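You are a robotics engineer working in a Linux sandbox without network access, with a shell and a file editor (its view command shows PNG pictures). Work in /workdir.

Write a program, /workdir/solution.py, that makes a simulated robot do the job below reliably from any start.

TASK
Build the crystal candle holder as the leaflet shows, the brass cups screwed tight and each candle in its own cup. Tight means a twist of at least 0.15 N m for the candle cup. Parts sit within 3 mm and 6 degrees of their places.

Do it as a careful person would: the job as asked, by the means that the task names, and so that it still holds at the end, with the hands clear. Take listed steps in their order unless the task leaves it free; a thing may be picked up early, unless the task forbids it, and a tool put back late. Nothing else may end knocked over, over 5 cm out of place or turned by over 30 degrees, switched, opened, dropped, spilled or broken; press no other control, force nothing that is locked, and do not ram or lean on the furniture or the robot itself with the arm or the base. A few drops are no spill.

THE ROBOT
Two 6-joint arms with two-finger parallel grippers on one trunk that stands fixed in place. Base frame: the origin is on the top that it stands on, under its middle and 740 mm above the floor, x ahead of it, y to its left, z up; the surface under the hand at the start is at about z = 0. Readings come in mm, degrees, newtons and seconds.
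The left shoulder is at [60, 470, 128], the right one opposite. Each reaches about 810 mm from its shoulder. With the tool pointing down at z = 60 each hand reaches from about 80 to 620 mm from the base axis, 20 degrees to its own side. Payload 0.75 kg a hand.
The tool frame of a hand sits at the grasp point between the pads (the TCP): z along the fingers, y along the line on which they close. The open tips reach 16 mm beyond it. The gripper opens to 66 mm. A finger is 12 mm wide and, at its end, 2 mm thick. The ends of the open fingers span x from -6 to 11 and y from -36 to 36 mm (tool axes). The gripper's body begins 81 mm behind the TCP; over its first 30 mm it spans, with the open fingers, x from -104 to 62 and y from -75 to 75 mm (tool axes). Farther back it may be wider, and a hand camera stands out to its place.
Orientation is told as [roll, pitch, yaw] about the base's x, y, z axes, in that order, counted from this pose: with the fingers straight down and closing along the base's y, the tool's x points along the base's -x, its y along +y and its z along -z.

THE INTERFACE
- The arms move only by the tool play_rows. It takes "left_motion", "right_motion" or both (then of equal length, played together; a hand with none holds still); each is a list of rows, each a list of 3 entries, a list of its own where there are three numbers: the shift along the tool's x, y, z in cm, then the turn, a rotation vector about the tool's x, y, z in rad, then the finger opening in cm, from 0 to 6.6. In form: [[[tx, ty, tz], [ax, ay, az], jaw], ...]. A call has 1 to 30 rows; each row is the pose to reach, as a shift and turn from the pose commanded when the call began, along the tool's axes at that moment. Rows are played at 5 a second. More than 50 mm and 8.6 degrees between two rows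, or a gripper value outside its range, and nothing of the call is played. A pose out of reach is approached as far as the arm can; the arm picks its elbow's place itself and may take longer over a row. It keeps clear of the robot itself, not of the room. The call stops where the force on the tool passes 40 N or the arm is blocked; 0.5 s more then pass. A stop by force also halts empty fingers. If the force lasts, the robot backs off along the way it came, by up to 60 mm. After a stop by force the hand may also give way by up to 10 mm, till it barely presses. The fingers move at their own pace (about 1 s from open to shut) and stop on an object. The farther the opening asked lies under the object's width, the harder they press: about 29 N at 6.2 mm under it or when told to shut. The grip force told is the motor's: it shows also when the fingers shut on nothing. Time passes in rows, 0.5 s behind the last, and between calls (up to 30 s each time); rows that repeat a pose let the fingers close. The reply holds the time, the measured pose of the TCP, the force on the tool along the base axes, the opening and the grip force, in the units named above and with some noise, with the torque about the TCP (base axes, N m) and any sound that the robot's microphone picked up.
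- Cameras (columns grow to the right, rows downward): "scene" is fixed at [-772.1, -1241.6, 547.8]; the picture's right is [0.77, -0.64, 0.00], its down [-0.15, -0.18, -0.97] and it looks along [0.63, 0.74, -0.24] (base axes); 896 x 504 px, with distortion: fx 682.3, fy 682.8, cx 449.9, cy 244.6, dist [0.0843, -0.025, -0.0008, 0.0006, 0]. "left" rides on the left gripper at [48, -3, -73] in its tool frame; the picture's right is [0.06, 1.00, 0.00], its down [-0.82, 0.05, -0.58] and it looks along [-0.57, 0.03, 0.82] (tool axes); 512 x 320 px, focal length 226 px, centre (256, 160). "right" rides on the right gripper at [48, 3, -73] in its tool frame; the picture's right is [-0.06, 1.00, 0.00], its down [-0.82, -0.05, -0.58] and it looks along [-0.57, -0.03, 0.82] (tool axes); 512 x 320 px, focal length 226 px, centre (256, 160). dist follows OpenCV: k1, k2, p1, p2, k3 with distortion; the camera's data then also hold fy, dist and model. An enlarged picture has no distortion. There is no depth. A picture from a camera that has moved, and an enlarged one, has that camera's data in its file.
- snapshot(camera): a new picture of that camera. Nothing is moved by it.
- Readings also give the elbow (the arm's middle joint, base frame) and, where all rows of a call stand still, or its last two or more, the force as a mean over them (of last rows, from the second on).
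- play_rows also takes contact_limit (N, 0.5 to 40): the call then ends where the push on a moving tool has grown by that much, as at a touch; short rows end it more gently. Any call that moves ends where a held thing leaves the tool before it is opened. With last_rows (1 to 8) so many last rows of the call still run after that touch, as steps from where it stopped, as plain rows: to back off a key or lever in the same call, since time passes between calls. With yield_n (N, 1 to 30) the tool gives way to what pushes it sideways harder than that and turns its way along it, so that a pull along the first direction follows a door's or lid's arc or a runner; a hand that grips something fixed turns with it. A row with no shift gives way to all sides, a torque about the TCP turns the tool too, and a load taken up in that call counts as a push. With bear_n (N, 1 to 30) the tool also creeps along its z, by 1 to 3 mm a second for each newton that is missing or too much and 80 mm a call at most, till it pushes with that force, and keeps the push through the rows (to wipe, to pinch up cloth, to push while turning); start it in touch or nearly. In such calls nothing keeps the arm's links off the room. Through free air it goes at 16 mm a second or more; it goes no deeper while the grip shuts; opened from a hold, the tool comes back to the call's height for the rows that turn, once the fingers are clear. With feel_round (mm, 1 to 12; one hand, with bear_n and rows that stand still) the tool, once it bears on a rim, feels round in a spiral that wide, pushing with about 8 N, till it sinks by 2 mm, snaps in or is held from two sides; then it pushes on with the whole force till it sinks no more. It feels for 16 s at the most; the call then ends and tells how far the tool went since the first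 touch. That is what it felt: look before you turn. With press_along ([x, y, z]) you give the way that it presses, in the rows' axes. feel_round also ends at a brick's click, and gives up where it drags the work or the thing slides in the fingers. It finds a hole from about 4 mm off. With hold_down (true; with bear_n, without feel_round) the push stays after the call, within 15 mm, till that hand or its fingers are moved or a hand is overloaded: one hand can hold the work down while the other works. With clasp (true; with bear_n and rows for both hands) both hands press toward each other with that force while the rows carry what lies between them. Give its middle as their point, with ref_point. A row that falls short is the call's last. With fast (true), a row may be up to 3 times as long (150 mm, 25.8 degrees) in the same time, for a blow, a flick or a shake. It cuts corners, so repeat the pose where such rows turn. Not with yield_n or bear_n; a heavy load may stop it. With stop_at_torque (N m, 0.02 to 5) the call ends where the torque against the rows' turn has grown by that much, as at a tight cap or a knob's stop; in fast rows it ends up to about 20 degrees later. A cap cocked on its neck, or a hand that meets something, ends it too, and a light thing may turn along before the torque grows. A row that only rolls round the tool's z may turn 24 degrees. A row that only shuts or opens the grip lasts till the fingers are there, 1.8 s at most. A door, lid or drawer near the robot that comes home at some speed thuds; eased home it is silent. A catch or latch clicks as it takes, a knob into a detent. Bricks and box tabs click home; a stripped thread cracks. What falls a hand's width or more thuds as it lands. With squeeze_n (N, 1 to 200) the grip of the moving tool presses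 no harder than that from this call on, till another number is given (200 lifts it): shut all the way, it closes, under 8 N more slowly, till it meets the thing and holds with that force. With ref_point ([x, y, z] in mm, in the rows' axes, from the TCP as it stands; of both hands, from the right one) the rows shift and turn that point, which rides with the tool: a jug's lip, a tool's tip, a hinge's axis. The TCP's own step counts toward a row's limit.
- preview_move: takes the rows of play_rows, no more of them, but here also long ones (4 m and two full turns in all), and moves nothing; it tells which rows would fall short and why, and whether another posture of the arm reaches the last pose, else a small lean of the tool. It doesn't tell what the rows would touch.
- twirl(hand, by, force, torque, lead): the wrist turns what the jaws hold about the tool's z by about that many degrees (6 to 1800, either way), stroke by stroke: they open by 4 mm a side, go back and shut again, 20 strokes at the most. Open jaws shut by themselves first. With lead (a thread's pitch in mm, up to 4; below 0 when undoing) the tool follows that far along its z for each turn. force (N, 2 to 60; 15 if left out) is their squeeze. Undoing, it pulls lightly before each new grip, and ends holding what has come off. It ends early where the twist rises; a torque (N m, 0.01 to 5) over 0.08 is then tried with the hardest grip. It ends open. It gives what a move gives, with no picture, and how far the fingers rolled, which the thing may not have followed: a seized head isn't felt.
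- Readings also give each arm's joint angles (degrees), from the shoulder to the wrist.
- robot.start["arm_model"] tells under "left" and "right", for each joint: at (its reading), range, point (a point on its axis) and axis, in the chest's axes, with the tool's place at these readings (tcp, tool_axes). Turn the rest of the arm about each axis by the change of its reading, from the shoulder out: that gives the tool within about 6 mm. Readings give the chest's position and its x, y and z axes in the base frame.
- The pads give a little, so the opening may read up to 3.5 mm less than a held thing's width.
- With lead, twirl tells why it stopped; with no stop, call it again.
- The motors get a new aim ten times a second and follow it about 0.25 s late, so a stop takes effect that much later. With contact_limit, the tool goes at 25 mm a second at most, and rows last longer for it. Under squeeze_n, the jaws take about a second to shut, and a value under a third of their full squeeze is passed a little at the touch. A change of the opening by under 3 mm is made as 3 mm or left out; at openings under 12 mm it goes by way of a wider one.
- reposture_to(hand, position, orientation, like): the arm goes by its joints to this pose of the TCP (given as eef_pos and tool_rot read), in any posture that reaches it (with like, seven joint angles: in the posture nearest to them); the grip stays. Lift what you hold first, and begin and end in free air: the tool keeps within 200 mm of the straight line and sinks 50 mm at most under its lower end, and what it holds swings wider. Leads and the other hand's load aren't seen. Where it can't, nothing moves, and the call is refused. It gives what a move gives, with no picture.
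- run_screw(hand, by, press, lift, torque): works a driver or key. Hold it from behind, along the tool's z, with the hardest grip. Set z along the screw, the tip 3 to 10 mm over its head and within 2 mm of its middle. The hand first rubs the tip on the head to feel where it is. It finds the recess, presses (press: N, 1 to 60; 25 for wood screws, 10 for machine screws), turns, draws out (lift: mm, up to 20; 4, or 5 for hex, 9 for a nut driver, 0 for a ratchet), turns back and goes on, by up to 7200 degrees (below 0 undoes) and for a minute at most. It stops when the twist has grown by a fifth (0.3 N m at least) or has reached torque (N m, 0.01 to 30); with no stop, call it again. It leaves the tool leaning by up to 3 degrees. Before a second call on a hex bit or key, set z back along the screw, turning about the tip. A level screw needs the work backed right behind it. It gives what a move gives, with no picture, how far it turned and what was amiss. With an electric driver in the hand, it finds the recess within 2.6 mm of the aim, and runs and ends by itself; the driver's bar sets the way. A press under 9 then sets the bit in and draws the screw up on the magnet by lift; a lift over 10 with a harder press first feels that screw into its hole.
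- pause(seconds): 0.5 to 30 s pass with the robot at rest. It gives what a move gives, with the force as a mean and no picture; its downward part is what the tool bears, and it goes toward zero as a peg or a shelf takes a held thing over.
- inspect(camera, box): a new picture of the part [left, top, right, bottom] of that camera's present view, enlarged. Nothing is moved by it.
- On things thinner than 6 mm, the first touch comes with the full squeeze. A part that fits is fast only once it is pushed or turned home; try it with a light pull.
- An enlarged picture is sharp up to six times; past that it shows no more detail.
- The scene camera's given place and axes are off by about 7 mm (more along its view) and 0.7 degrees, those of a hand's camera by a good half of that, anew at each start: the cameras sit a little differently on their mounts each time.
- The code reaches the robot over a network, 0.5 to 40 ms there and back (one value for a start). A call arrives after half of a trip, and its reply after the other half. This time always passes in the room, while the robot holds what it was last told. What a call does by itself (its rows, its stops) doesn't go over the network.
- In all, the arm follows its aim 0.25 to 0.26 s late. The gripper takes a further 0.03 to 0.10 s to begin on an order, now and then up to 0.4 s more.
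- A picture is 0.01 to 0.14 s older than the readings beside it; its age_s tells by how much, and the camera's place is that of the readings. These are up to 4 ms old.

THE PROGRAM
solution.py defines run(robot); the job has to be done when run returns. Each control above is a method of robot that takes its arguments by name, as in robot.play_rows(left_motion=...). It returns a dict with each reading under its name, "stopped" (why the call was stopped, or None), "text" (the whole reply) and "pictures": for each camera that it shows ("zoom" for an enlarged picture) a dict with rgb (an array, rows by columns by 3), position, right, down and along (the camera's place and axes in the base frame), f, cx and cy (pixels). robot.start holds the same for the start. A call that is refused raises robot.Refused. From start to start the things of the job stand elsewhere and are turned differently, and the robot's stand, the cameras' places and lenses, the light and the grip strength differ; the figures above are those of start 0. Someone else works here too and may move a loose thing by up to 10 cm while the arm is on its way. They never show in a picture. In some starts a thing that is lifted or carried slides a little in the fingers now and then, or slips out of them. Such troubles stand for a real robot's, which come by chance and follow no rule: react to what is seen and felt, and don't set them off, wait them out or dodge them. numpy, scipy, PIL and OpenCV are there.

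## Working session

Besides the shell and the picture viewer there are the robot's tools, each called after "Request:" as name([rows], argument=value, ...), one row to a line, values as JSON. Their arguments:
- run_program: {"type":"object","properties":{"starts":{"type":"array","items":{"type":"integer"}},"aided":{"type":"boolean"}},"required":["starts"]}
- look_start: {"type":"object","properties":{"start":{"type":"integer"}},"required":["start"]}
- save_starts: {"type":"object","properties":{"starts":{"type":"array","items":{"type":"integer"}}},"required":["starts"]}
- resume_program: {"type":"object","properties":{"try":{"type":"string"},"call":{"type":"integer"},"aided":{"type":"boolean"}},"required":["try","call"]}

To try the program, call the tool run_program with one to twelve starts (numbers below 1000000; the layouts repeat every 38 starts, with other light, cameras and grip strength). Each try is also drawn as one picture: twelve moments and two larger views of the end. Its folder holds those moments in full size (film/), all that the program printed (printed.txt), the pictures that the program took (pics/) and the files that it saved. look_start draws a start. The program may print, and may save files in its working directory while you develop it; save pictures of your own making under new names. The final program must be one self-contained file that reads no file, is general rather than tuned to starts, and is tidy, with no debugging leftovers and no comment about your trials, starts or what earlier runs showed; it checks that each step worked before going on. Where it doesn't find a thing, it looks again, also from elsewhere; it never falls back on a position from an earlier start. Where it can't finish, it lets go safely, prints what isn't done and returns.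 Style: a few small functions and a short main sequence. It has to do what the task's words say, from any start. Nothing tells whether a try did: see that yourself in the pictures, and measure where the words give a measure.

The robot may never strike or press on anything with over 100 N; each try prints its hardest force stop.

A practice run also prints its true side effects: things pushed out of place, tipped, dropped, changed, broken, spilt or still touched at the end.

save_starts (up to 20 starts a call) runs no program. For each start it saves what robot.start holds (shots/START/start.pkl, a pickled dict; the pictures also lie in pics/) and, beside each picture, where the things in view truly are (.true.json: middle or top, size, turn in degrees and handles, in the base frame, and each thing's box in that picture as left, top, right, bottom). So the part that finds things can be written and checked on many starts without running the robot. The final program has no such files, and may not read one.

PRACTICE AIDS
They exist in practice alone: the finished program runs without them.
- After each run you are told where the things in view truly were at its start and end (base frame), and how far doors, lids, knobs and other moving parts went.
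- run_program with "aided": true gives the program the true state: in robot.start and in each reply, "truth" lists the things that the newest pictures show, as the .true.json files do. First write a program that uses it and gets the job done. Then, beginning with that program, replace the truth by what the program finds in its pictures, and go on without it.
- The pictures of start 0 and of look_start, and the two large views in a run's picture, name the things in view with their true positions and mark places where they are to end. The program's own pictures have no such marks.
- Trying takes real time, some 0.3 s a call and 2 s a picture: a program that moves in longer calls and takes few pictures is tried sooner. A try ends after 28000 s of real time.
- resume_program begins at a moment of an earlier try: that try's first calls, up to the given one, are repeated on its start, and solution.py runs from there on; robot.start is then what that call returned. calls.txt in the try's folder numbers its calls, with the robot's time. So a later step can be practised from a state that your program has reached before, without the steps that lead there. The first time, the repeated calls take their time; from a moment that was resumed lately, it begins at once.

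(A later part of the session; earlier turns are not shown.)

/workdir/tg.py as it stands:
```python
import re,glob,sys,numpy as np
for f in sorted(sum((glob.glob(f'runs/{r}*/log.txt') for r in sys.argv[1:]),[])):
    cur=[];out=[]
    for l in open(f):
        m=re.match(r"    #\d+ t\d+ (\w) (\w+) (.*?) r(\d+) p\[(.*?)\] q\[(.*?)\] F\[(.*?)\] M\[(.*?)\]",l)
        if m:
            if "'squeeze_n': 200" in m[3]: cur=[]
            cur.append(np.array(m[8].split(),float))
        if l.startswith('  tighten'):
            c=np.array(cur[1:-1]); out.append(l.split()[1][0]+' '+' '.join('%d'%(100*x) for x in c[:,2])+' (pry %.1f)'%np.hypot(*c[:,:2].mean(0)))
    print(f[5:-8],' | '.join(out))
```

```bash
cd /workdir; python tg.py 048; for s in 323 324 326; do echo == $s; grep -v "^    #\|^          err\|preview" runs/048_start$s/log.txt | tail -70; done
```

```text
048_start320 T 22 27 28 34 (pry 0.2) | T 21 25 26 33 31 25 19 19 14 2 21 31 33 36 (pry 0.0) | T 20 17 21 19 22 20 25 31 36 (pry 0.2)
048_start321 T 23 28 24 36 (pry 0.1) | T 6 11 23 23 30 26 31 33 33 38 (pry 0.0) | T 17 18 20 17 24 15 5 19 25 21 24 28 30 31 (pry 0.1)
048_start322 T 25 28 31 36 (pry 0.2) | T 25 31 27 28 35 (pry 0.2) | T 28 27 28 16 20 32 33 36 (pry 0.1)
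048_start323 T 19 22 24 32 37 (pry 0.1) | T 12 22 19 23 24 28 28 28 34 (pry 0.1) | T 26 26 27 26 21 7 22 31 34 (pry 0.0)
048_start324 T 25 30 38 (pry 0.2) | F 11 6 10 9 11 4 5 4 6 5 4 7 5 6 (pry 0.1) | T 24 25 23 27 34 (pry 0.2) | F 7 8 4 8 11 4 5 7 3 6 7 7 9 7 (pry 0.1) | T 22 26 25 23 19 14 28 26 31 32 40 (pry 0.0)
048_start326 T 23 36 (pry 0.1) | T 14 23 22 21 23 23 28 31 28 34 (pry 0.0) | T 21 25 25 23 23 21 12 28 25 26 35 (pry 0.1)
== 323
  plan 0.38 left cup [177.5 -66.4  25.9] ax [0. 0. 1.] s 0.49 slant 0 -> [250.5 122.6 161. ]
  locate cup [177.7 -65.7  25.7] ax [0. 0. 1.] s 0.51 moved [ 0.18  0.74 -0.24]
  locate cup [177.8 -65.7  25.5] ax [0. 0. 1.] s 0.48 moved [ 0.05  0.02 -0.21]
  !! put: the left arm was stopped: stopped in row 4 (left hand): the held thing left the tool; the commanded pose is now the measured one
RECOVER
  holder [array([250.62, 122.99, 149.8 ]), array([250.76,  22.99, 201.8 ]), array([250.89, -77.01,  97.8 ])]
  seat cup [253.7 122.3 153.5] ax [ 0.03 -0.    1.  ] s 0.03 off [ 3.13 -0.69 -5.76]
  stock cup [171.1 -65.9  25.9] ax [0. 0. 1.] s 0.48
  stock cup [174.7 -18.1  25.9] ax [0. 0. 1.] s 0.48
  stock green candle [120.7 -59.2  59. ] ax [0. 0. 1.] s 0.51
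  stock cream candle [ 120.8 -104.1   59.2] ax [0. 0. 1.] s 0.41
  stock pink candle [120.8 -14.3  59.1] ax [0. 0. 1.] s 0.54
  !! choose: no cup is within reach
  !! choose: no cup is within reach
RECOVER
  holder [array([250.62, 123.  , 149.8 ]), array([250.82,  23.  , 201.8 ]), array([251.02, -77.  ,  97.8 ])]
  seat cup [251.9 122.1 152. ] ax [0.04 0.05 1.  ] s 0.05 off [ 1.23 -0.91 -7.21]
  stock cup [171.1 -65.9  25.9] ax [0. 0. 1.] s 0.49
  stock cup [174.7 -18.1  25.8] ax [0. 0. 1.] s 0.47
  stock green candle [120.7 -59.1  59. ] ax [0. 0. 1.] s 0.52
  stock cream candle [ 120.8 -104.2   59.3] ax [0. 0. 1.] s 0.52
  stock pink candle [120.7 -14.2  59.1] ax [0. 0. 1.] s 0.54
  plan 0.25 right cup [171.1 -65.9  25.9] ax [0. 0. 1.] s 0.49 slant 15 -> [ 120. -210.   26.]
  locate cup [171.1 -65.3  26.3] ax [0. 0. 1.] s 0.48 moved [-0.02  0.67  0.42]
  locate cup [171.1 -65.2  26.5] ax [0. 0. 1.] s 0.46 moved [-0.01  0.02  0.2 ]
  in hand cup [-1.2 -0.1 14.2] ax [ 0.26  0.01 -0.97] s 0.48 moved [ 0.45 -0.1  -0.15] [0.17 0.28 0.05] world cup [ 119.8 -209.3   41.4] ax [ 0. -0.  1.] s 0.48
  seat cup [ 120.3 -209.9   27. ] ax [ 0.03 -0.02  1.  ] s 0.50 off [0.32 0.06 1.01]
  plan 0.69 right cup [ 120.3 -209.9   27. ] ax [ 0.03 -0.02  1.  ] s 0.50 slant 25 -> [250.6 123.  161. ]
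  locate cup [ 120.5 -210.1   26.5] ax [0. 0. 1.] s 0.54 moved [ 0.15 -0.2  -0.5 ]
  locate cup [ 120.5 -210.1   26.3] ax [0. 0. 1.] s 0.50 moved [ 0.05  0.02 -0.18]
  in hand cup [ 3.1  0.  12.7] ax [-0.42 -0.   -0.91] s 0.46 moved [-0.33  0.02 -0.09] [-0.23 -0.1   0.11] world cup [252.1 121.6 184.8] ax [ 0.   -0.01  1.  ] s 0.46
  seat cup [250.5 123.5 161.3] ax [-0. -0.  1.] s 0.45 off [-0.17  0.55  0.31]
  screw [('left', np.float64(2.0), np.float64(230.0), array([ -62.,    7.,   91.,    2.,   81., -115.])), ('right', 0.0, np.float64(0.0), False)]
  seat cup [251.1 123.5 160.5] ax [0. 0. 1.] s 0.51 off [0.5  0.46 2.98]
  tighten True
  seat cup [251.5 122.8 157.2] ax [-0.01  0.    1.  ] s 0.45 off [ 0.84 -0.17 -0.33]
STEP cup tall call 1139 real 2060
  plan 0.63 left cup [174.7 -18.1  25.8] ax [0. 0. 1.] s 0.47 slant 8 -> [250.8  23.  213. ]
  locate cup [174.9 -17.9  26.1] ax [0. 0. 1.] s 0.47 moved [0.27 0.2  0.26]
  locate cup [174.9 -17.9  26. ] ax [0. 0. 1.] s 0.47 moved [-0.05 -0.02 -0.07]
  in hand cup [-0.   0.1 14.3] ax [ 0.14 -0.   -0.99] s 0.50 moved [0.96 0.12 0.76] [-0.05  0.21 -0.01] world cup [251.2  23.2 234.7] ax [-0.  0.  1.] s 0.50
  seat cup [251.3  22.5 212.3] ax [-0.01 -0.    1.  ] s 0.53 off [ 0.52 -0.5  -0.69]
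  screw [('left', np.float64(1.93), np.float64(230.0), array([ -68.,   27.,   52.,    2.,  101., -115.])), ('right', np.float64(0.51), np.float64(230.0), array([  68.,   37.,   34.,    3.,  105., -115.]))]
  seat cup [251.2  22.6 212.2] ax [0. 0. 1.] s 0.44 off [ 0.38 -0.36  2.66]
  tighten True
  seat cup [251.6  21.8 208.6] ax [-0. -0.  1.] s 0.45 off [ 0.79 -1.22 -0.9 ]
STEP candle short call 1223 real 2327
  plan 0.94 right candle [120.7 -14.2  59.1] ax [0. 0. 1.] s 0.54 slant 15 -> [251.  -77.  148.5]
  locate candle [120.5 -14.7  59.6] ax [0. 0. 1.] s 0.42 moved [-0.24 -0.48  0.5 ]
  locate candle [120.5 -14.5  60.2] ax [0. 0. 1.] s 0.40 moved [-0.01  0.14  0.63]
  in hand candle [-5.8 -0.  24.5] ax [ 0.26 -0.   -0.96] s 0.54 moved [ 0.13 -0.04 -0.36] [-0.26 -0.34 -0.07] world candle [250.6 -76.3 184.7] ax [-0.01 -0.01  1.  ] s 0.54
FEEL
  seat candle [250.8 -77.5 149.7] ax [ 0. -0.  1.] s 0.43 off [-0.21 -0.54  1.22]
STEP candle medium call 1266 real 2405
  plan 0.99 left candle [120.7 -59.1  59. ] ax [0. 0. 1.] s 0.52 slant 15 -> [250.6 123.  200.5]
  locate candle [121.  -59.5  59.1] ax [0. 0. 1.] s 0.56 moved [ 0.37 -0.34  0.07]
  locate candle [121.1 -59.5  59.1] ax [0. 0. 1.] s 0.51 moved [0.07 0.   0.08]
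  in hand candle [ 8.4 -0.1 27.7] ax [-0.25  0.   -0.97] s 0.46 moved [ 1.21 -0.06  3.17] [-0.15 -0.51  0.04] world candle [252.  122.7 233.4] ax [-0.02  0.    1.  ] s 0.46
  seat candle [250.5 122.2 199.3] ax [ 0.02 -0.    1.  ] s 0.41 off [-0.11 -0.83 -1.24]
STEP candle tall call 1300 real 2451
  plan 0.99 left candle [ 120.8 -104.2   59.3] ax [0. 0. 1.] s 0.52 slant 15 -> [250.8  23.  252.5]
  locate candle [ 121.2 -103.1   59.5] ax [0. 0. 1.] s 0.55 moved [0.4  1.13 0.23]
  locate candle [ 121.1 -103.    59.5] ax [0. 0. 1.] s 0.53 moved [-0.06  0.08 -0.04]
  in hand candle [ 7.8 -0.1 25.6] ax [-0.23 -0.   -0.97] s 0.44 moved [ 1.64 -0.09  1.61] [-0.26 -1.88  0.07] world candle [249.9  23.6 288.5] ax [-0.03  0.02  1.  ] s 0.44
  seat candle [250.6  22.1 253.4] ax [-0.01  0.01  1.  ] s 0.38 off [-0.25 -0.88  0.93]
RECOVER
  holder [array([250.93, 121.5 , 149.8 ]), array([250.95,  21.5 , 201.8 ]), array([250.96, -78.5 ,  97.8 ])]
  seat candle [250.9 122.  200.7] ax [-0.  0.  1.] s 0.48 off [-0.06  0.54  0.23]
  seat candle [250.7  22.1 253.1] ax [0. 0. 1.] s 0.53 off [-0.25  0.64  0.63]
  seat candle [251.2 -78.2 149.4] ax [-0.    0.01  1.  ] s 0.39 off [0.24 0.32 0.9 ]
== 324
  locate dish [ 219.3 -226.4   16.4] ax [0. 0. 1.] s 0.55 moved [ 0.19 -0.1   0.29]
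  in hand dish [ 6.8  0.  13.8] ax [-0.58 -0.   -0.82] s 0.45 moved [-0.51  0.03 -0.12] [-0.08  0.18  0.06] world dish [356.6  76.3 227.6] ax [-0.  0.  1.] s 0.45
  seat dish [355.9  76.3 192.3] ax [-0.  0.  1.] s 0.41 off [-0.09  0.12  0.81]
STEP dish medium call 505 real 686
  plan 0.56 left dish [ 320.9 -128.8   16.1] ax [0. 0. 1.] s 0.47 slant 25 -> [356.  176.2 139.5]
  locate dish [ 320.9 -129.    15.7] ax [0. 0. 1.] s 0.63 moved [-0.   -0.25 -0.41]
  locate dish [ 321.  -129.1   15.6] ax [0. 0. 1.] s 0.60 moved [ 0.09 -0.03 -0.13]
  in hand dish [ 5.3  0.2 15.1] ax [-0.43  0.   -0.9 ] s 0.57 moved [-0.5   0.15  0.16] [ 0.2   0.04 -0.09] world dish [356.6 175.4 173.3] ax [-0.    0.01  1.  ] s 0.57
  seat dish [355.8 175.8 139.8] ax [-0.  0.  1.] s 0.58 off [-0.16 -0.41  0.29]
STEP dish short call 538 real 723
  plan 0.83 right dish [ 405.9 -128.8   16.2] ax [0. 0. 1.] s 0.47 slant 0 -> [356.1 -23.8  87.5]
  locate dish [ 405.6 -128.5   16.1] ax [0. 0. 1.] s 0.65 moved [-0.31  0.24 -0.07]
  locate dish [ 405.5 -128.4   16.2] ax [0. 0. 1.] s 0.62 moved [-0.09  0.07  0.12]
  in hand dish [-0.9  0.1 11.7] ax [ 0.  0. -1.] s 0.47 moved [-0.32  0.09 -0.35] [0.26 0.03 0.  ] world dish [353.5 -23.1 134.4] ax [-0.01 -0.02  1.  ] s 0.47
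  seat dish [356.2 -23.3  88.3] ax [-0.  0.  1.] s 0.58 off [0.13 0.51 0.76]
STEP cup short call 583 real 767
  plan 1.00 right cup [ 421.9 -190.8   26.1] ax [0. 0. 1.] s 0.48 slant 8 -> [356.1 -23.8 109. ]
  locate cup [ 421.5 -190.4   26.1] ax [0. 0. 1.] s 0.51 moved [-0.32  0.47  0.06]
  locate cup [ 421.4 -190.2   26.5] ax [0. 0. 1.] s 0.46 moved [-0.11  0.22  0.41]
  in hand cup [ 1.   0.1 13. ] ax [-0.13 -0.   -0.99] s 0.45 moved [-0.3   0.09  0.11] [-0.05 -0.35  0.01] world cup [356.1 -24.1 133.1] ax [ 0.   -0.01  1.  ] s 0.45
  seat cup [355.7 -23.9 109.8] ax [-0.  0.  1.] s 0.49 off [-0.4  -0.08  0.76]
  screw [('left', np.float64(0.11), np.float64(25.0), array([-58.,  49.,  33.,  -1.,  96., -20.])), ('right', np.float64(1.92), np.float64(110.0), array([ 58.,  39.,  52.,  -4.,  89., -85.]))]
  seat cup [355.4 -23.4 108.9] ax [0.01 0.   1.  ] s 0.47 off [-0.72  0.45  3.42]
  tighten True
  seat cup [356.1 -23.2 106.1] ax [-0.  0.  1.] s 0.48 off [0.05 0.61 0.58]
STEP cup medium call 702 real 1091
  plan 0.97 left cup [ 58.3 -90.1  16.9] ax [0. 0. 1.] s 0.46 slant 25 -> [356.  176.2 161. ]
  locate cup [ 58.5 -90.2  17.2] ax [0. 0. 1.] s 0.55 moved [ 0.22 -0.15  0.29]
  locate cup [ 58.6 -90.1  17.4] ax [0. 0. 1.] s 0.53 moved [0.09 0.13 0.15]
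  in hand cup [ 2.3  0.  13.1] ax [-0.42 -0.   -0.91] s 0.48 moved [-0.33  0.03 -0.08] [ 0.08 -0.27 -0.03] world cup [357.6 175.2 182.2] ax [-0.01  0.01  1.  ] s 0.48
  seat cup [356.2 176.6 160.9] ax [-0. -0.  1.] s 0.48 off [ 0.25  0.42 -0.08]
  screw [('left', np.float64(2.0), np.float64(230.0), array([ -44.,   12.,   85.,   -2.,   85., -115.])), ('right', 0.0, np.float64(0.0), False)]
  seat cup [356.2 176.4 160.8] ax [0.   0.01 1.  ] s 0.49 off [0.2  0.22 3.28]
  tighten False
  tighten True
  seat cup [356.3 176.6 158.1] ax [0.   0.01 1.  ] s 0.49 off [0.31 0.38 0.62]
STEP cup tall call 799 real 1371
  plan 0.95 right cup [ 549.8 -240.1   16.7] ax [0. 0. 1.] s 0.47 slant 35 -> [356.   76.2 213. ]
  locate cup [ 549.6 -239.9   17.1] ax [0. 0. 1.] s 0.51 moved [-0.2   0.24  0.37]
  locate cup [ 549.5 -239.8   17.2] ax [0. 0. 1.] s 0.52 moved [-0.11  0.08  0.12]
  in hand cup [ 4.5  0.3 13.3] ax [-0.57 -0.01 -0.82] s 0.46 moved [-1.21  0.27  0.53] [-0.65 -0.29  0.46] world cup [357.6  77.8 241.2] ax [ 0.   -0.02  1.  ] s 0.46
  seat cup [356.2  76.4 213.6] ax [-0. -0.  1.] s 0.45 off [0.17 0.2  0.57]
  screw [('left', np.float64(1.62), np.float64(230.0), array([ -52.,   30.,   47.,   -1.,  105., -115.])), ('right', 0.0, np.float64(0.0), False)]
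  seat cup [356.6  76.7 212.9] ax [0. 0. 1.] s 0.50 off [0.61 0.52 3.36]
  tighten False
  tighten True
  seat cup [356.2  77.  209.6] ax [0. 0. 1.] s 0.50 off [0.17 0.78 0.07]
STEP candle short call 898 real 1594
  plan 1.00 right candle [225.9  39.4  59.2] ax [0. 0. 1.] s 0.51 slant 8 -> [356.1 -23.8 148.5]
  locate candle [225.7  39.9  59.7] ax [0. 0. 1.] s 0.56 moved [-0.16  0.49  0.52]
  locate candle [225.6  39.5  60. ] ax [0. 0. 1.] s 0.52 moved [-0.19 -0.38  0.3 ]
  in hand candle [ 3.9 -0.  26.9] ax [-0.14 -0.   -0.99] s 0.50 moved [-1.19 -0.03  0.18] [ 0.11 -0.21 -0.01] world candle [357.3 -24.1 187.4] ax [-0.   -0.01  1.  ] s 0.50
  seat candle [356.4 -23.5 149.4] ax [0.   0.01 1.  ] s 0.48 off [0.33 0.29 0.93]
STEP candle medium call 937 real 1627
  plan 1.00 left candle [225.8  -5.7  59. ] ax [0. 0. 1.] s 0.50 slant 8 -> [356.  176.2 200.5]
  locate candle [225.7  -6.9  59.2] ax [0. 0. 1.] s 0.56 moved [-0.18 -1.21  0.2 ]
  locate candle [225.8  -6.7  59.3] ax [0. 0. 1.] s 0.48 moved [0.13 0.13 0.07]
  in hand candle [ 3.6  0.1 24.3] ax [-0.13  0.   -0.99] s 0.42 moved [-0.48  0.08 -0.47] [ 0.18 -0.59 -0.03] world candle [356.8 176.1 240.2] ax [-0.01  0.01  1.  ] s 0.42
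  seat candle [356.2 176.8 201.3] ax [ 0. -0.  1.] s 0.41 off [0.22 0.62 0.8 ]
STEP candle tall call 971 real 1663
  plan 0.99 left candle [225.9 -50.7  59.2] ax [0. 0. 1.] s 0.51 slant 15 -> [356.   76.2 252.5]
  locate candle [224.9 -49.6  59.5] ax [0. 0. 1.] s 0.58 moved [-1.03  1.1   0.3 ]
  locate candle [224.8 -49.6  59.6] ax [0. 0. 1.] s 0.59 moved [-0.08 -0.02  0.09]
  in hand candle [ 6.5 -0.1 24.4] ax [-0.24  0.01 -0.97] s 0.52 moved [ 0.58 -0.1   1.55] [ 0.91 -1.06 -0.24] world candle [356.8  78.5 290.9] ax [-0.02  0.03  1.  ] s 0.52
  seat candle [355.8  77.4 252.8] ax [ 0.01 -0.    1.  ] s 0.38 off [-0.26  1.18  0.27]
RECOVER
  holder [array([356.72, 176.9 , 149.78]), array([356.63,  76.9 , 201.78]), array([356.54, -23.1 ,  97.78])]
  seat candle [357.1 176.9 200.9] ax [-0.01 -0.01  1.  ] s 0.50 off [0.39 0.03 0.38]
  seat candle [356.3  77.5 253. ] ax [-0.  0.  1.] s 0.43 off [-0.36  0.65  0.48]
  seat candle [356.5 -23.2 149. ] ax [-0.    0.01  1.  ] s 0.45 off [-0.01 -0.05  0.52]
== 326
STEP cup short call 1005 real 1164
  plan 1.00 right cup [ 338.3 -150.6   25.9] ax [0. 0. 1.] s 0.52 slant 8 -> [403.5 -26.7 109. ]
  locate cup [ 338.4 -150.4   26.1] ax [0. 0. 1.] s 0.55 moved [0.13 0.2  0.17]
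  locate cup [ 338.4 -150.4   26.1] ax [0. 0. 1.] s 0.52 moved [-0.04  0.03 -0.02]
  in hand cup [ 0.7 -0.  12. ] ax [-0.14 -0.   -0.99] s 0.46 moved [ 0.46 -0.01 -0.77] [ 0.05  0.01 -0.01] world cup [403.2 -26.8 135.8] ax [-0.01 -0.01  1.  ] s 0.46
  seat cup [403.2 -26.6 109.3] ax [-0.01  0.01  1.  ] s 0.49 off [-0.3   0.08  0.25]
  screw [('left', np.float64(0.02), np.float64(10.0), array([ -56.,   49.,   34.,    2.,   87., -105.])), ('right', np.float64(1.28), np.float64(110.0), array([ 52.,  48.,  36.,   1.,  97., -95.]))]
  seat cup [403.3 -26.5 109.2] ax [-0.01 -0.    1.  ] s 0.49 off [-0.17  0.2   3.74]
  tighten True
  seat cup [403.4 -26.1 106. ] ax [ 0.01 -0.    1.  ] s 0.46 off [-0.07  0.58  0.47]
STEP cup medium call 1117 real 1445
  plan 0.80 left cup [ 241.2 -207.2   26. ] ax [0. 0. 1.] s 0.50 slant 45 -> [403.  173.3 161. ]
  locate cup [ 242.2 -205.9   25.8] ax [0. 0. 1.] s 0.59 moved [ 0.97  1.32 -0.2 ]
  locate cup [ 242.2 -206.    25.8] ax [0. 0. 1.] s 0.59 moved [-0.03 -0.09 -0.04]
  in hand cup [ 4.7  0.6 17.9] ax [-0.75 -0.   -0.67] s 0.46 moved [-1.46  0.59  4.84] [-0.01  3.37  0.  ] world cup [409.2 171.8 180.5] ax [ 0.05 -0.01  1.  ] s 0.46
FEEL
  !! put: the cup does not go on
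RECOVER
  in hand cup [ 4.7  0.7 18.5] ax [-0.8 -0.  -0.6] s 0.43 moved [0.02 0.08 0.51] [ 0.01  4.54 -0.02] world cup [409.1 174.7 178.9] ax [ 0.08 -0.02  1.  ] s 0.43
  in hand cup [ 5.   0.7 18.5] ax [-0.8   0.02 -0.61] s 0.46 moved [0.26 0.07 0.06] [ 0.56 -0.06 -0.74] world cup [160.1  -1.3  32.1] ax [ 0.01 -0.    1.  ] s 0.46
  holder [array([403.09, 173.69, 149.76]), array([403.45,  73.69, 201.76]), array([403.8 , -26.31,  97.76])]
  seat cup [402.8 174.5 160.7] ax [-0.01  0.02  1.  ] s 0.04 off [-0.26  0.81  1.49]
  stock cup [ 421.5 -231.5   25.9] ax [0. 0. 1.] s 0.47
  stock cup [158.4   3.1  16.9] ax [0. 0. 1.] s 0.46
  stock green candle [273.3  -8.5  59.1] ax [0. 0. 1.] s 0.43
  stock cream candle [273.4 -53.6  59.3] ax [0. 0. 1.] s 0.46
  stock pink candle [273.4  36.5  59.1] ax [0. 0. 1.] s 0.46
  plan 0.96 left cup [158.4   3.1  16.9] ax [0. 0. 1.] s 0.46 slant 15 -> [403.1 173.7 161. ]
  locate cup [158.6   2.7  16.9] ax [0. 0. 1.] s 0.53 moved [ 0.21 -0.33  0.03]
  locate cup [158.5   2.9  17.4] ax [0. 0. 1.] s 0.42 moved [-0.11  0.15  0.48]
  in hand cup [-1.2  0.2 14.9] ax [-0.25  0.   -0.97] s 0.42 moved [-1.63  0.19  1.89] [ 0.3  -0.32 -0.08] world cup [406.7 173.8 180.2] ax [-0.01  0.01  1.  ] s 0.42
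  seat cup [404.  174.2 160.2] ax [-0.  0.  1.] s 0.46 off [ 0.9   0.48 -0.76]
  screw [('left', np.float64(2.0), np.float64(230.0), array([ -41.,   19.,   74.,    2.,   88., -115.])), ('right', 0.0, np.float64(0.0), False)]
  seat cup [403.5 174.3 160.7] ax [ 0. -0.  1.] s 0.50 off [0.41 0.65 3.15]
  tighten True
  seat cup [403.4 174.  157.7] ax [ 0.01 -0.    1.  ] s 0.45 off [0.32 0.29 0.2 ]
STEP cup tall call 1436 real 1884
  plan 0.93 right cup [ 421.5 -231.5   25.9] ax [0. 0. 1.] s 0.47 slant 45 -> [403.4  73.7 213. ]
  locate cup [ 421.1 -231.3   26.2] ax [0. 0. 1.] s 0.59 moved [-0.34  0.23  0.24]
  locate cup [ 421.2 -231.3   26.1] ax [0. 0. 1.] s 0.58 moved [ 0.11  0.02 -0.08]
  in hand cup [ 4.7 -0.  11.1] ax [-0.71 -0.   -0.7 ] s 0.46 moved [-0.36 -0.02 -0.36] [-0.04  0.12  0.04] world cup [402.3  74.2 238.4] ax [-0.   -0.01  1.  ] s 0.46
FEEL
  seat cup [403.6  73.5 213.3] ax [-0. -0.  1.] s 0.55 off [ 0.12 -0.23  0.28]
  screw [('left', np.float64(0.55), np.float64(230.0), array([ -49.,   38.,   33.,    2.,  108., -115.])), ('right', 0.0, np.float64(0.0), False)]
  seat cup [404.8  73.8 212.4] ax [-0.01  0.    1.  ] s 0.42 off [1.32 0.1  2.93]
  tighten True
  seat cup [404.1  74.  209.6] ax [0. 0. 1.] s 0.47 off [0.62 0.36 0.05]
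STEP candle short call 1533 real 2123
  plan 0.99 right candle [273.4  36.5  59.1] ax [0. 0. 1.] s 0.46 slant 15 -> [403.8 -26.3 148.5]
  locate candle [273.5  36.2  59.4] ax [0. 0. 1.] s 0.57 moved [ 0.12 -0.22  0.24]
  locate candle [273.5  36.   59.8] ax [0. 0. 1.] s 0.56 moved [-0.04 -0.25  0.39]
  in hand candle [ 4.5  0.1 23.5] ax [-0.25 -0.01 -0.97] s 0.45 moved [-1.04  0.06 -0.26] [-0.51 -0.27  0.14] world candle [407.5 -27.7 187.5] ax [ 0.   -0.01  1.  ] s 0.45
  seat candle [403.2 -27.7 149.7] ax [-0.  0.  1.] s 0.45 off [-0.65 -1.34  1.21]
STEP candle medium call 1571 real 2160
  plan 1.00 left candle [273.3  -8.5  59.1] ax [0. 0. 1.] s 0.43 slant 8 -> [403.1 173.7 200.5]
  locate candle [274.1  -7.9  59.2] ax [0. 0. 1.] s 0.48 moved [0.75 0.62 0.06]
  locate candle [274.2  -7.9  59.2] ax [0. 0. 1.] s 0.45 moved [ 0.09 -0.06  0.02]
  in hand candle [ 2.5  0.6 26. ] ax [-0.14 -0.04 -0.99] s 0.43 moved [-0.05  0.65  0.73] [-1.95 -0.27  0.28] world candle [404.1 174.2 235.8] ax [-0.02 -0.03  1.  ] s 0.43
  seat candle [404.  173.5 200.7] ax [-0.02  0.01  1.  ] s 0.36 off [ 0.89 -0.23  0.24]
STEP candle tall call 1601 real 2194
  plan 0.97 left candle [273.4 -53.6  59.3] ax [0. 0. 1.] s 0.46 slant 25 -> [403.4  73.7 252.5]
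  locate candle [272.7 -52.3  59.7] ax [0. 0. 1.] s 0.57 moved [-0.73  1.34  0.42]
  locate candle [272.5 -52.1  59.6] ax [0. 0. 1.] s 0.49 moved [-0.19  0.14 -0.09]
  in hand candle [ 8.4  0.2 28. ] ax [-0.41  0.   -0.91] s 0.49 moved [-1.52  0.15  3.83] [ 0.18 -0.72 -0.08] world candle [407.2  73.  289.4] ax [-0.02  0.01  1.  ] s 0.49
  seat candle [402.9  74.  248.5] ax [ 0.02 -0.    1.  ] s 0.41 off [-0.55  0.33 -4.03]
RECOVER
  holder [array([403.24, 173.45, 149.76]), array([403.49,  73.45, 201.76]), array([403.73, -26.55,  97.76])]
  seat candle [403.2 173.7 201.1] ax [-0.01  0.    1.  ] s 0.45 off [-0.02  0.27  0.64]
  seat candle [403.4  73.6 252.8] ax [0. 0. 1.] s 0.62 off [-0.12  0.12  0.29]
  seat candle [403.5 -26.7 148.9] ax [0. 0. 1.] s 0.48 off [-0.23 -0.17  0.36]
```

View /workdir/runs/048_start324/film.png

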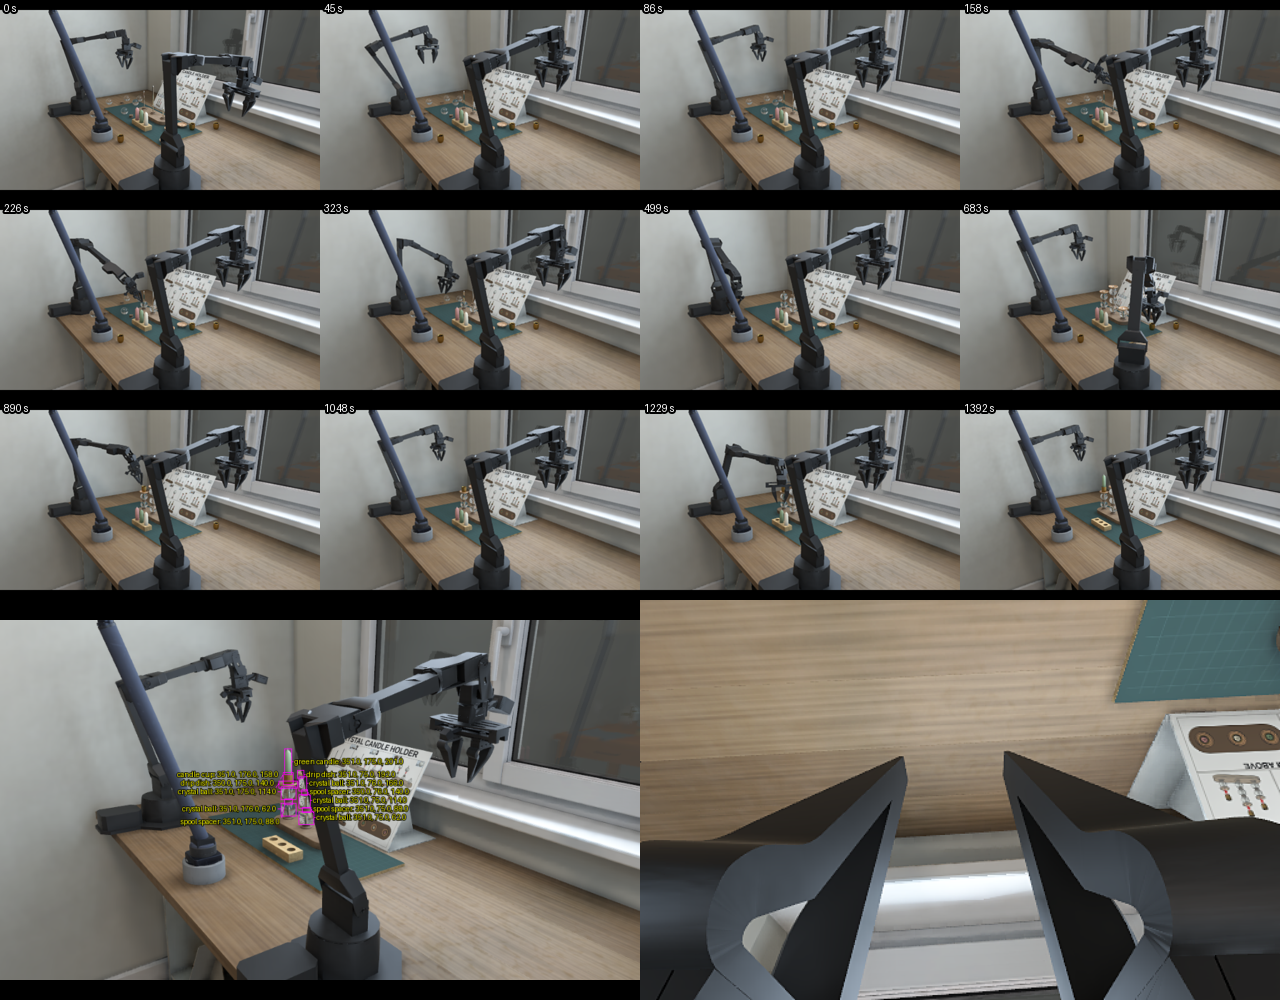

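```bash
cd /workdir; grep -v "^    #\|^          err\|preview" runs/048_start326/log.txt | head -110; wc -l final.py src/*.py
```

```text
marks 1602
marks 1347
errors [[0.01087, 0.00054, -0.00653, -0.03058, -0.0271, 0.02115, -2.58665, 0.14578, -0.2374, 0.99786, -0.7161, 0.70912, -0.00343, 0.0059, 0.00049, 0.00153, 0.00064], [0.00464, 0.00134, 0.00235, -0.01745, -0.00736, 0.02428, 2.58665, -0.14578, 0.58451, -1.91216, 2.79482, 0.79895, -0.00643, 0.00133, -0.00018, 0.0017, -0.00208]]
  stock ball [306.1 223.3  28.2] ax [0. 0. 1.] s 0.39
  stock ball [466.4 276.2  27.8] ax [0. 0. 1.] s 0.34
  stock ball [371.9 406.   19.1] ax [0. 0. 1.] s 0.26
  stock ball [132.4  75.5  18.9] ax [0. 0. 1.] s 0.18
  stock ball [112.4 258.5  18.9] ax [0. 0. 1.] s 0.18
  stock ball [156.6 241.   18.6] ax [0. 0. 1.] s 0.16
  stock spool [290.3 311.2  16.1] ax [0. 0. 1.] s 0.51
  stock spool [284.3 104.3  16.2] ax [0. 0. 1.] s 0.47
  stock spool [215.4 341.3   7. ] ax [-0.05  0.02  1.  ] s 0.41
  stock dish [ 453.3 -131.6   16. ] ax [0. 0. 1.] s 0.48
  stock dish [ 575.7 -209.6    6.9] ax [0. 0. 1.] s 0.46
  stock dish [ 305.3 -232.7   16.1] ax [0. 0. 1.] s 0.44
  stock cup [ 338.3 -150.7   26. ] ax [0. 0. 1.] s 0.53
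  stock cup [ 241.2 -207.2   26. ] ax [0. 0. 1.] s 0.50
  stock cup [ 421.3 -231.7   26. ] ax [0. 0. 1.] s 0.48
  stock green candle [273.2  -8.6  59.1] ax [0. 0. 1.] s 0.43
  stock cream candle [273.4 -53.8  59.4] ax [0. 0. 1.] s 0.47
  stock pink candle [273.3  36.3  59.2] ax [0. 0. 1.] s 0.44
leaflet [ 124.     48.   -201.76] 0.0
rods [array([403.32, 173.28, 149.76]), array([403.4 ,  73.28, 201.76]), array([403.48, -26.72,  97.76])] candles {'green': array([273.23,  -8.55,  59.09]), 'cream': array([273.39, -53.75,  59.36]), 'pink': array([273.26,  36.29,  59.23])}
STEP ball tall call 156 real 173
  plan 0.52 left ball [306.1 223.3  28.2] ax [0. 0. 1.] s 0.39 slant 55 -> [403.4  73.3  61.5]
  locate ball [306.9 224.3  27.7] ax [0. 0. 1.] s 0.61 moved [ 0.8   0.95 -0.53]
  locate ball [307.  224.5  27.6] ax [0. 0. 1.] s 0.54 moved [ 0.17  0.28 -0.09]
  in hand ball [-1.6  0.2  5.5] ax [-0.82 -0.   -0.58] s 0.40 moved [-1.18  0.17  0.68] [-0.11 -0.18  0.15] world ball [404.4  72.1 238.6] ax [-0.    0.01  1.  ] s 0.40
  seat ball [404.1  73.3  61.5] ax [-0.02 -0.    1.  ] s 0.35 off [ 0.69  0.06 -0.02]
STEP ball medium call 187 real 237
  plan 0.88 left ball [371.9 406.   19.1] ax [0. 0. 1.] s 0.26 slant 35 -> [403.3 173.3  61.5]
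  !! locate: 
  !! take: 
  plan 0.91 left ball [371.  407.5  22. ] ax [-0.36  0.93 -0.  ] s 0.42 slant 55 -> [403.3 173.3  61.5]
  !! locate: 
  !! take: 
  plan 0.95 left ball [370.6 407.5  22.1] ax [-0.43  0.82  0.37] s 0.40 slant 35 -> [403.3 173.3  61.5]
  !! locate: 
  !! take: 
  plan 0.93 left ball [370.6 407.7  22.1] ax [-0.8   0.37  0.47] s 0.42 slant 45 -> [403.3 173.3  61.5]
  !! locate: 
  !! take: 
  plan 0.91 left ball [370.7 407.1  19.6] ax [0. 0. 1.] s 0.44 slant 35 -> [403.3 173.3  61.5]
  !! locate: 
  !! take: 
RECOVER
  holder [array([403.22, 173.26, 149.76]), array([403.19,  73.26, 201.76]), array([403.17, -26.74,  97.76])]
  seat ball [403.5 172.7  60.9] ax [-0.04 -0.07  1.  ] s 0.08 off [ 0.26 -0.59 -0.62]
  stock ball [466.3 276.3  27.9] ax [0. 0. 1.] s 0.32
  stock ball [371.3 406.2  19.5] ax [0. 0. 1.] s 0.25
  stock ball [156.7 241.3  19.1] ax [0. 0. 1.] s 0.20
  stock ball [112.7 258.6  19.2] ax [0. 0. 1.] s 0.18
  stock ball [132.2  75.5  18.8] ax [0. 0. 1.] s 0.18
  stock spool [290.1 311.4  16.3] ax [0. 0. 1.] s 0.50
  stock spool [284.3 104.4  16.2] ax [0. 0. 1.] s 0.49
  stock spool [215.  341.3   6.9] ax [0. 0. 1.] s 0.40
  stock dish [ 453.3 -131.6   15.9] ax [0. 0. 1.] s 0.46
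  stock dish [ 305.4 -232.6   16. ] ax [0. 0. 1.] s 0.45
  stock dish [ 575.8 -209.5    6.8] ax [0. 0. 1.] s 0.43
  stock cup [ 338.4 -150.6   25.9] ax [0. 0. 1.] s 0.51
  stock cup [ 421.3 -231.7   25.8] ax [0. 0. 1.] s 0.49
  stock cup [ 241.2 -207.2   25.8] ax [0. 0. 1.] s 0.48
  stock green candle [273.2  -8.6  59. ] ax [0. 0. 1.] s 0.46
  stock cream candle [273.3 -53.6  59.3] ax [0. 0. 1.] s 0.47
  stock pink candle [273.3  36.4  59.2] ax [0. 0. 1.] s 0.45
  plan 0.86 left ball [112.7 258.6  19.2] ax [0. 0. 1.] s 0.18 slant 35 -> [403.2 173.3  61.5]
  locate ball [113.5 258.7  18.2] ax [0. 0. 1.] s 0.26 moved [ 0.76  0.08 -0.95]
  locate ball [114.1 258.8  18.3] ax [0. 0. 1.] s 0.27 moved [0.64 0.19 0.1 ]
  in hand ball [-1.3  0.3  5.2] ax [-0.58  0.   -0.81] s 0.39 moved [-0.78  0.27  0.12] [-0.24  0.66  0.17] world ball [404.2 173.  185.3] ax [ 0.01 -0.    1.  ] s 0.39
  seat ball [403.9 174.   61.8] ax [0.02 0.04 1.  ] s 0.36 off [0.69 0.69 0.26]
STEP ball short call 431 real 452
  plan 1.00 right ball [132.2  75.5  18.8] ax [0. 0. 1.] s 0.18 slant 8 -> [403.2 -26.7  61.5]
  locate ball [132.2  76.1  19. ] ax [0. 0. 1.] s 0.35 moved [0.02 0.66 0.18]
  locate ball [132.3  76.1  18.8] ax [0. 0. 1.] s 0.28 moved [ 0.08  0.01 -0.21]
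  in hand ball [-0.7  0.1  4. ] ax [-0.2  -0.01 -0.98] s 0.37 moved [-0.41  0.12 -0.57] [-0.57  3.65  0.07] world ball [406.8 -29.2 135.6] ax [ 0.06 -0.03  1.  ] s 0.37
  seat ball [403.7 -25.9  62.3] ax [0.03 0.02 1.  ] s 0.37 off [0.53 0.82 0.8 ]
STEP spool tall call 473 real 502
  plan 0.65 left spool [290.1 311.4  16.3] ax [0. 0. 1.] s 0.50 slant 35 -> [403.2  73.3  87.5]
  locate spool [290.8 312.3  15.9] ax [0. 0. 1.] s 0.65 moved [ 0.66  0.95 -0.37]
  locate spool [290.4 312.2  16.3] ax [0. 0. 1.] s 0.59 moved [-0.36 -0.11  0.42]
  in hand spool [ 5.   0.3 15.9] ax [-0.57 -0.   -0.82] s 0.52 moved [-1.29  0.33  2.07] [-0.14 -0.16  0.1 ] world spool [405.6  73.1 223.4] ax [-0. -0.  1.] s 0.52
  seat spool [403.8  73.6  87.1] ax [0. 0. 1.] s 0.49 off [ 0.62  0.36 -0.39]
STEP spool medium call 504 real 545
  plan 0.69 left spool [284.3 104.4  16.2] ax [0. 0. 1.] s 0.49 slant 15 -> [403.2 173.3  87.5]
  locate spool [284.5 105.1  15.8] ax [0. 0. 1.] s 0.73 moved [ 0.2   0.7  -0.33]
  locate spool [284.5 105.1  15.9] ax [0. 0. 1.] s 0.68 moved [-0.05  0.01  0.11]
  in hand spool [-1.8  0.2 13.9] ax [ 0.27  0.01 -0.96] s 0.49 moved [-0.46  0.16 -0.11] [ 0.41 -0.77  0.11] world spool [404.2 173.6 175.7] ax [-0.02 -0.01  1.  ] s 0.49
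  seat spool [403.1 173.9  88. ] ax [ 0.01 -0.05  1.  ] s 0.45 off [-0.1   0.59  0.5 ]
STEP ball tall call 533 real 583
  plan 0.90 left ball [371.3 406.2  19.5] ax [0. 0. 1.] s 0.25 slant 35 -> [403.2  73.3 113.5]
  locate ball [371.4 404.   19.6] ax [0. 0. 1.] s 0.43 moved [ 0.09 -2.18  0.09]
  locate ball [371.2 404.2  19.6] ax [0. 0. 1.] s 0.34 moved [-0.14  0.14  0.06]
  in hand ball [1.6 0.3 1.9] ax [-0.45  0.02 -0.89] s 0.28 moved [ 1.83  0.3  -3.62] [ 0.85 -7.92 -0.6 ] world ball [399.   73.3 243.4] ax [-0.13  0.06  0.99] s 0.28
  in hand ball [2.1 0.4 1.9] ax [-0.41  0.04 -0.91] s 0.37 moved [0.41 0.07 0.03] [ 1.21 -2.92 -0.68] world ball [404.5  72.4 234.4] ax [0.01 0.05 1.  ] s 0.37
  seat ball [404.   72.9 113.1] ax [0.02 0.02 1.  ] s 0.36 off [ 0.79 -0.37 -0.39]
STEP ball medium call 569 real 636
  plan 1.00 left ball [466.3 276.3  27.9] ax [0. 0. 1.] s 0.32 slant 8 -> [403.2 173.3 113.5]
  !! locate: a ball is not where it was seen
  !! take: a ball is not where it was seen
RECOVER
  holder [array([403.04, 173.31, 149.76]), array([403.25,  73.31, 201.76]), array([403.45, -26.69,  97.76])]
  seat ball [402.3 172.3 114.4] ax [-0.04 -0.04  1.  ] s 0.10 off [-0.75 -0.98  0.89]
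  stock ball [425.8 323.   28. ] ax [0. 0. 1.] s 0.38
  stock ball [156.6 241.5  19.1] ax [0. 0. 1.] s 0.20
  stock spool [214.7 341.5   7. ] ax [0. 0. 1.] s 0.43
  stock dish [ 453.3 -131.5   16.1] ax [0. 0. 1.] s 0.47
  stock dish [ 575.6 -209.5    7. ] ax [0. 0. 1.] s 0.45
  stock dish [ 305.3 -232.6   16.1] ax [0. 0. 1.] s 0.43
  stock cup [ 338.3 -150.6   25.9] ax [0. 0. 1.] s 0.52
  stock cup [ 241.2 -207.2   26. ] ax [0. 0. 1.] s 0.50
  1714 final.py
   132 src/a_kin.py
   253 src/b_arm.py
   113 src/c_calib.py
   187 src/d_shape.py
    96 src/e_room.py
   233 src/f_find.py
   144 src/g_bench.py
   152 src/h_plan.py
   404 src/i_work.py
  3428 total
```

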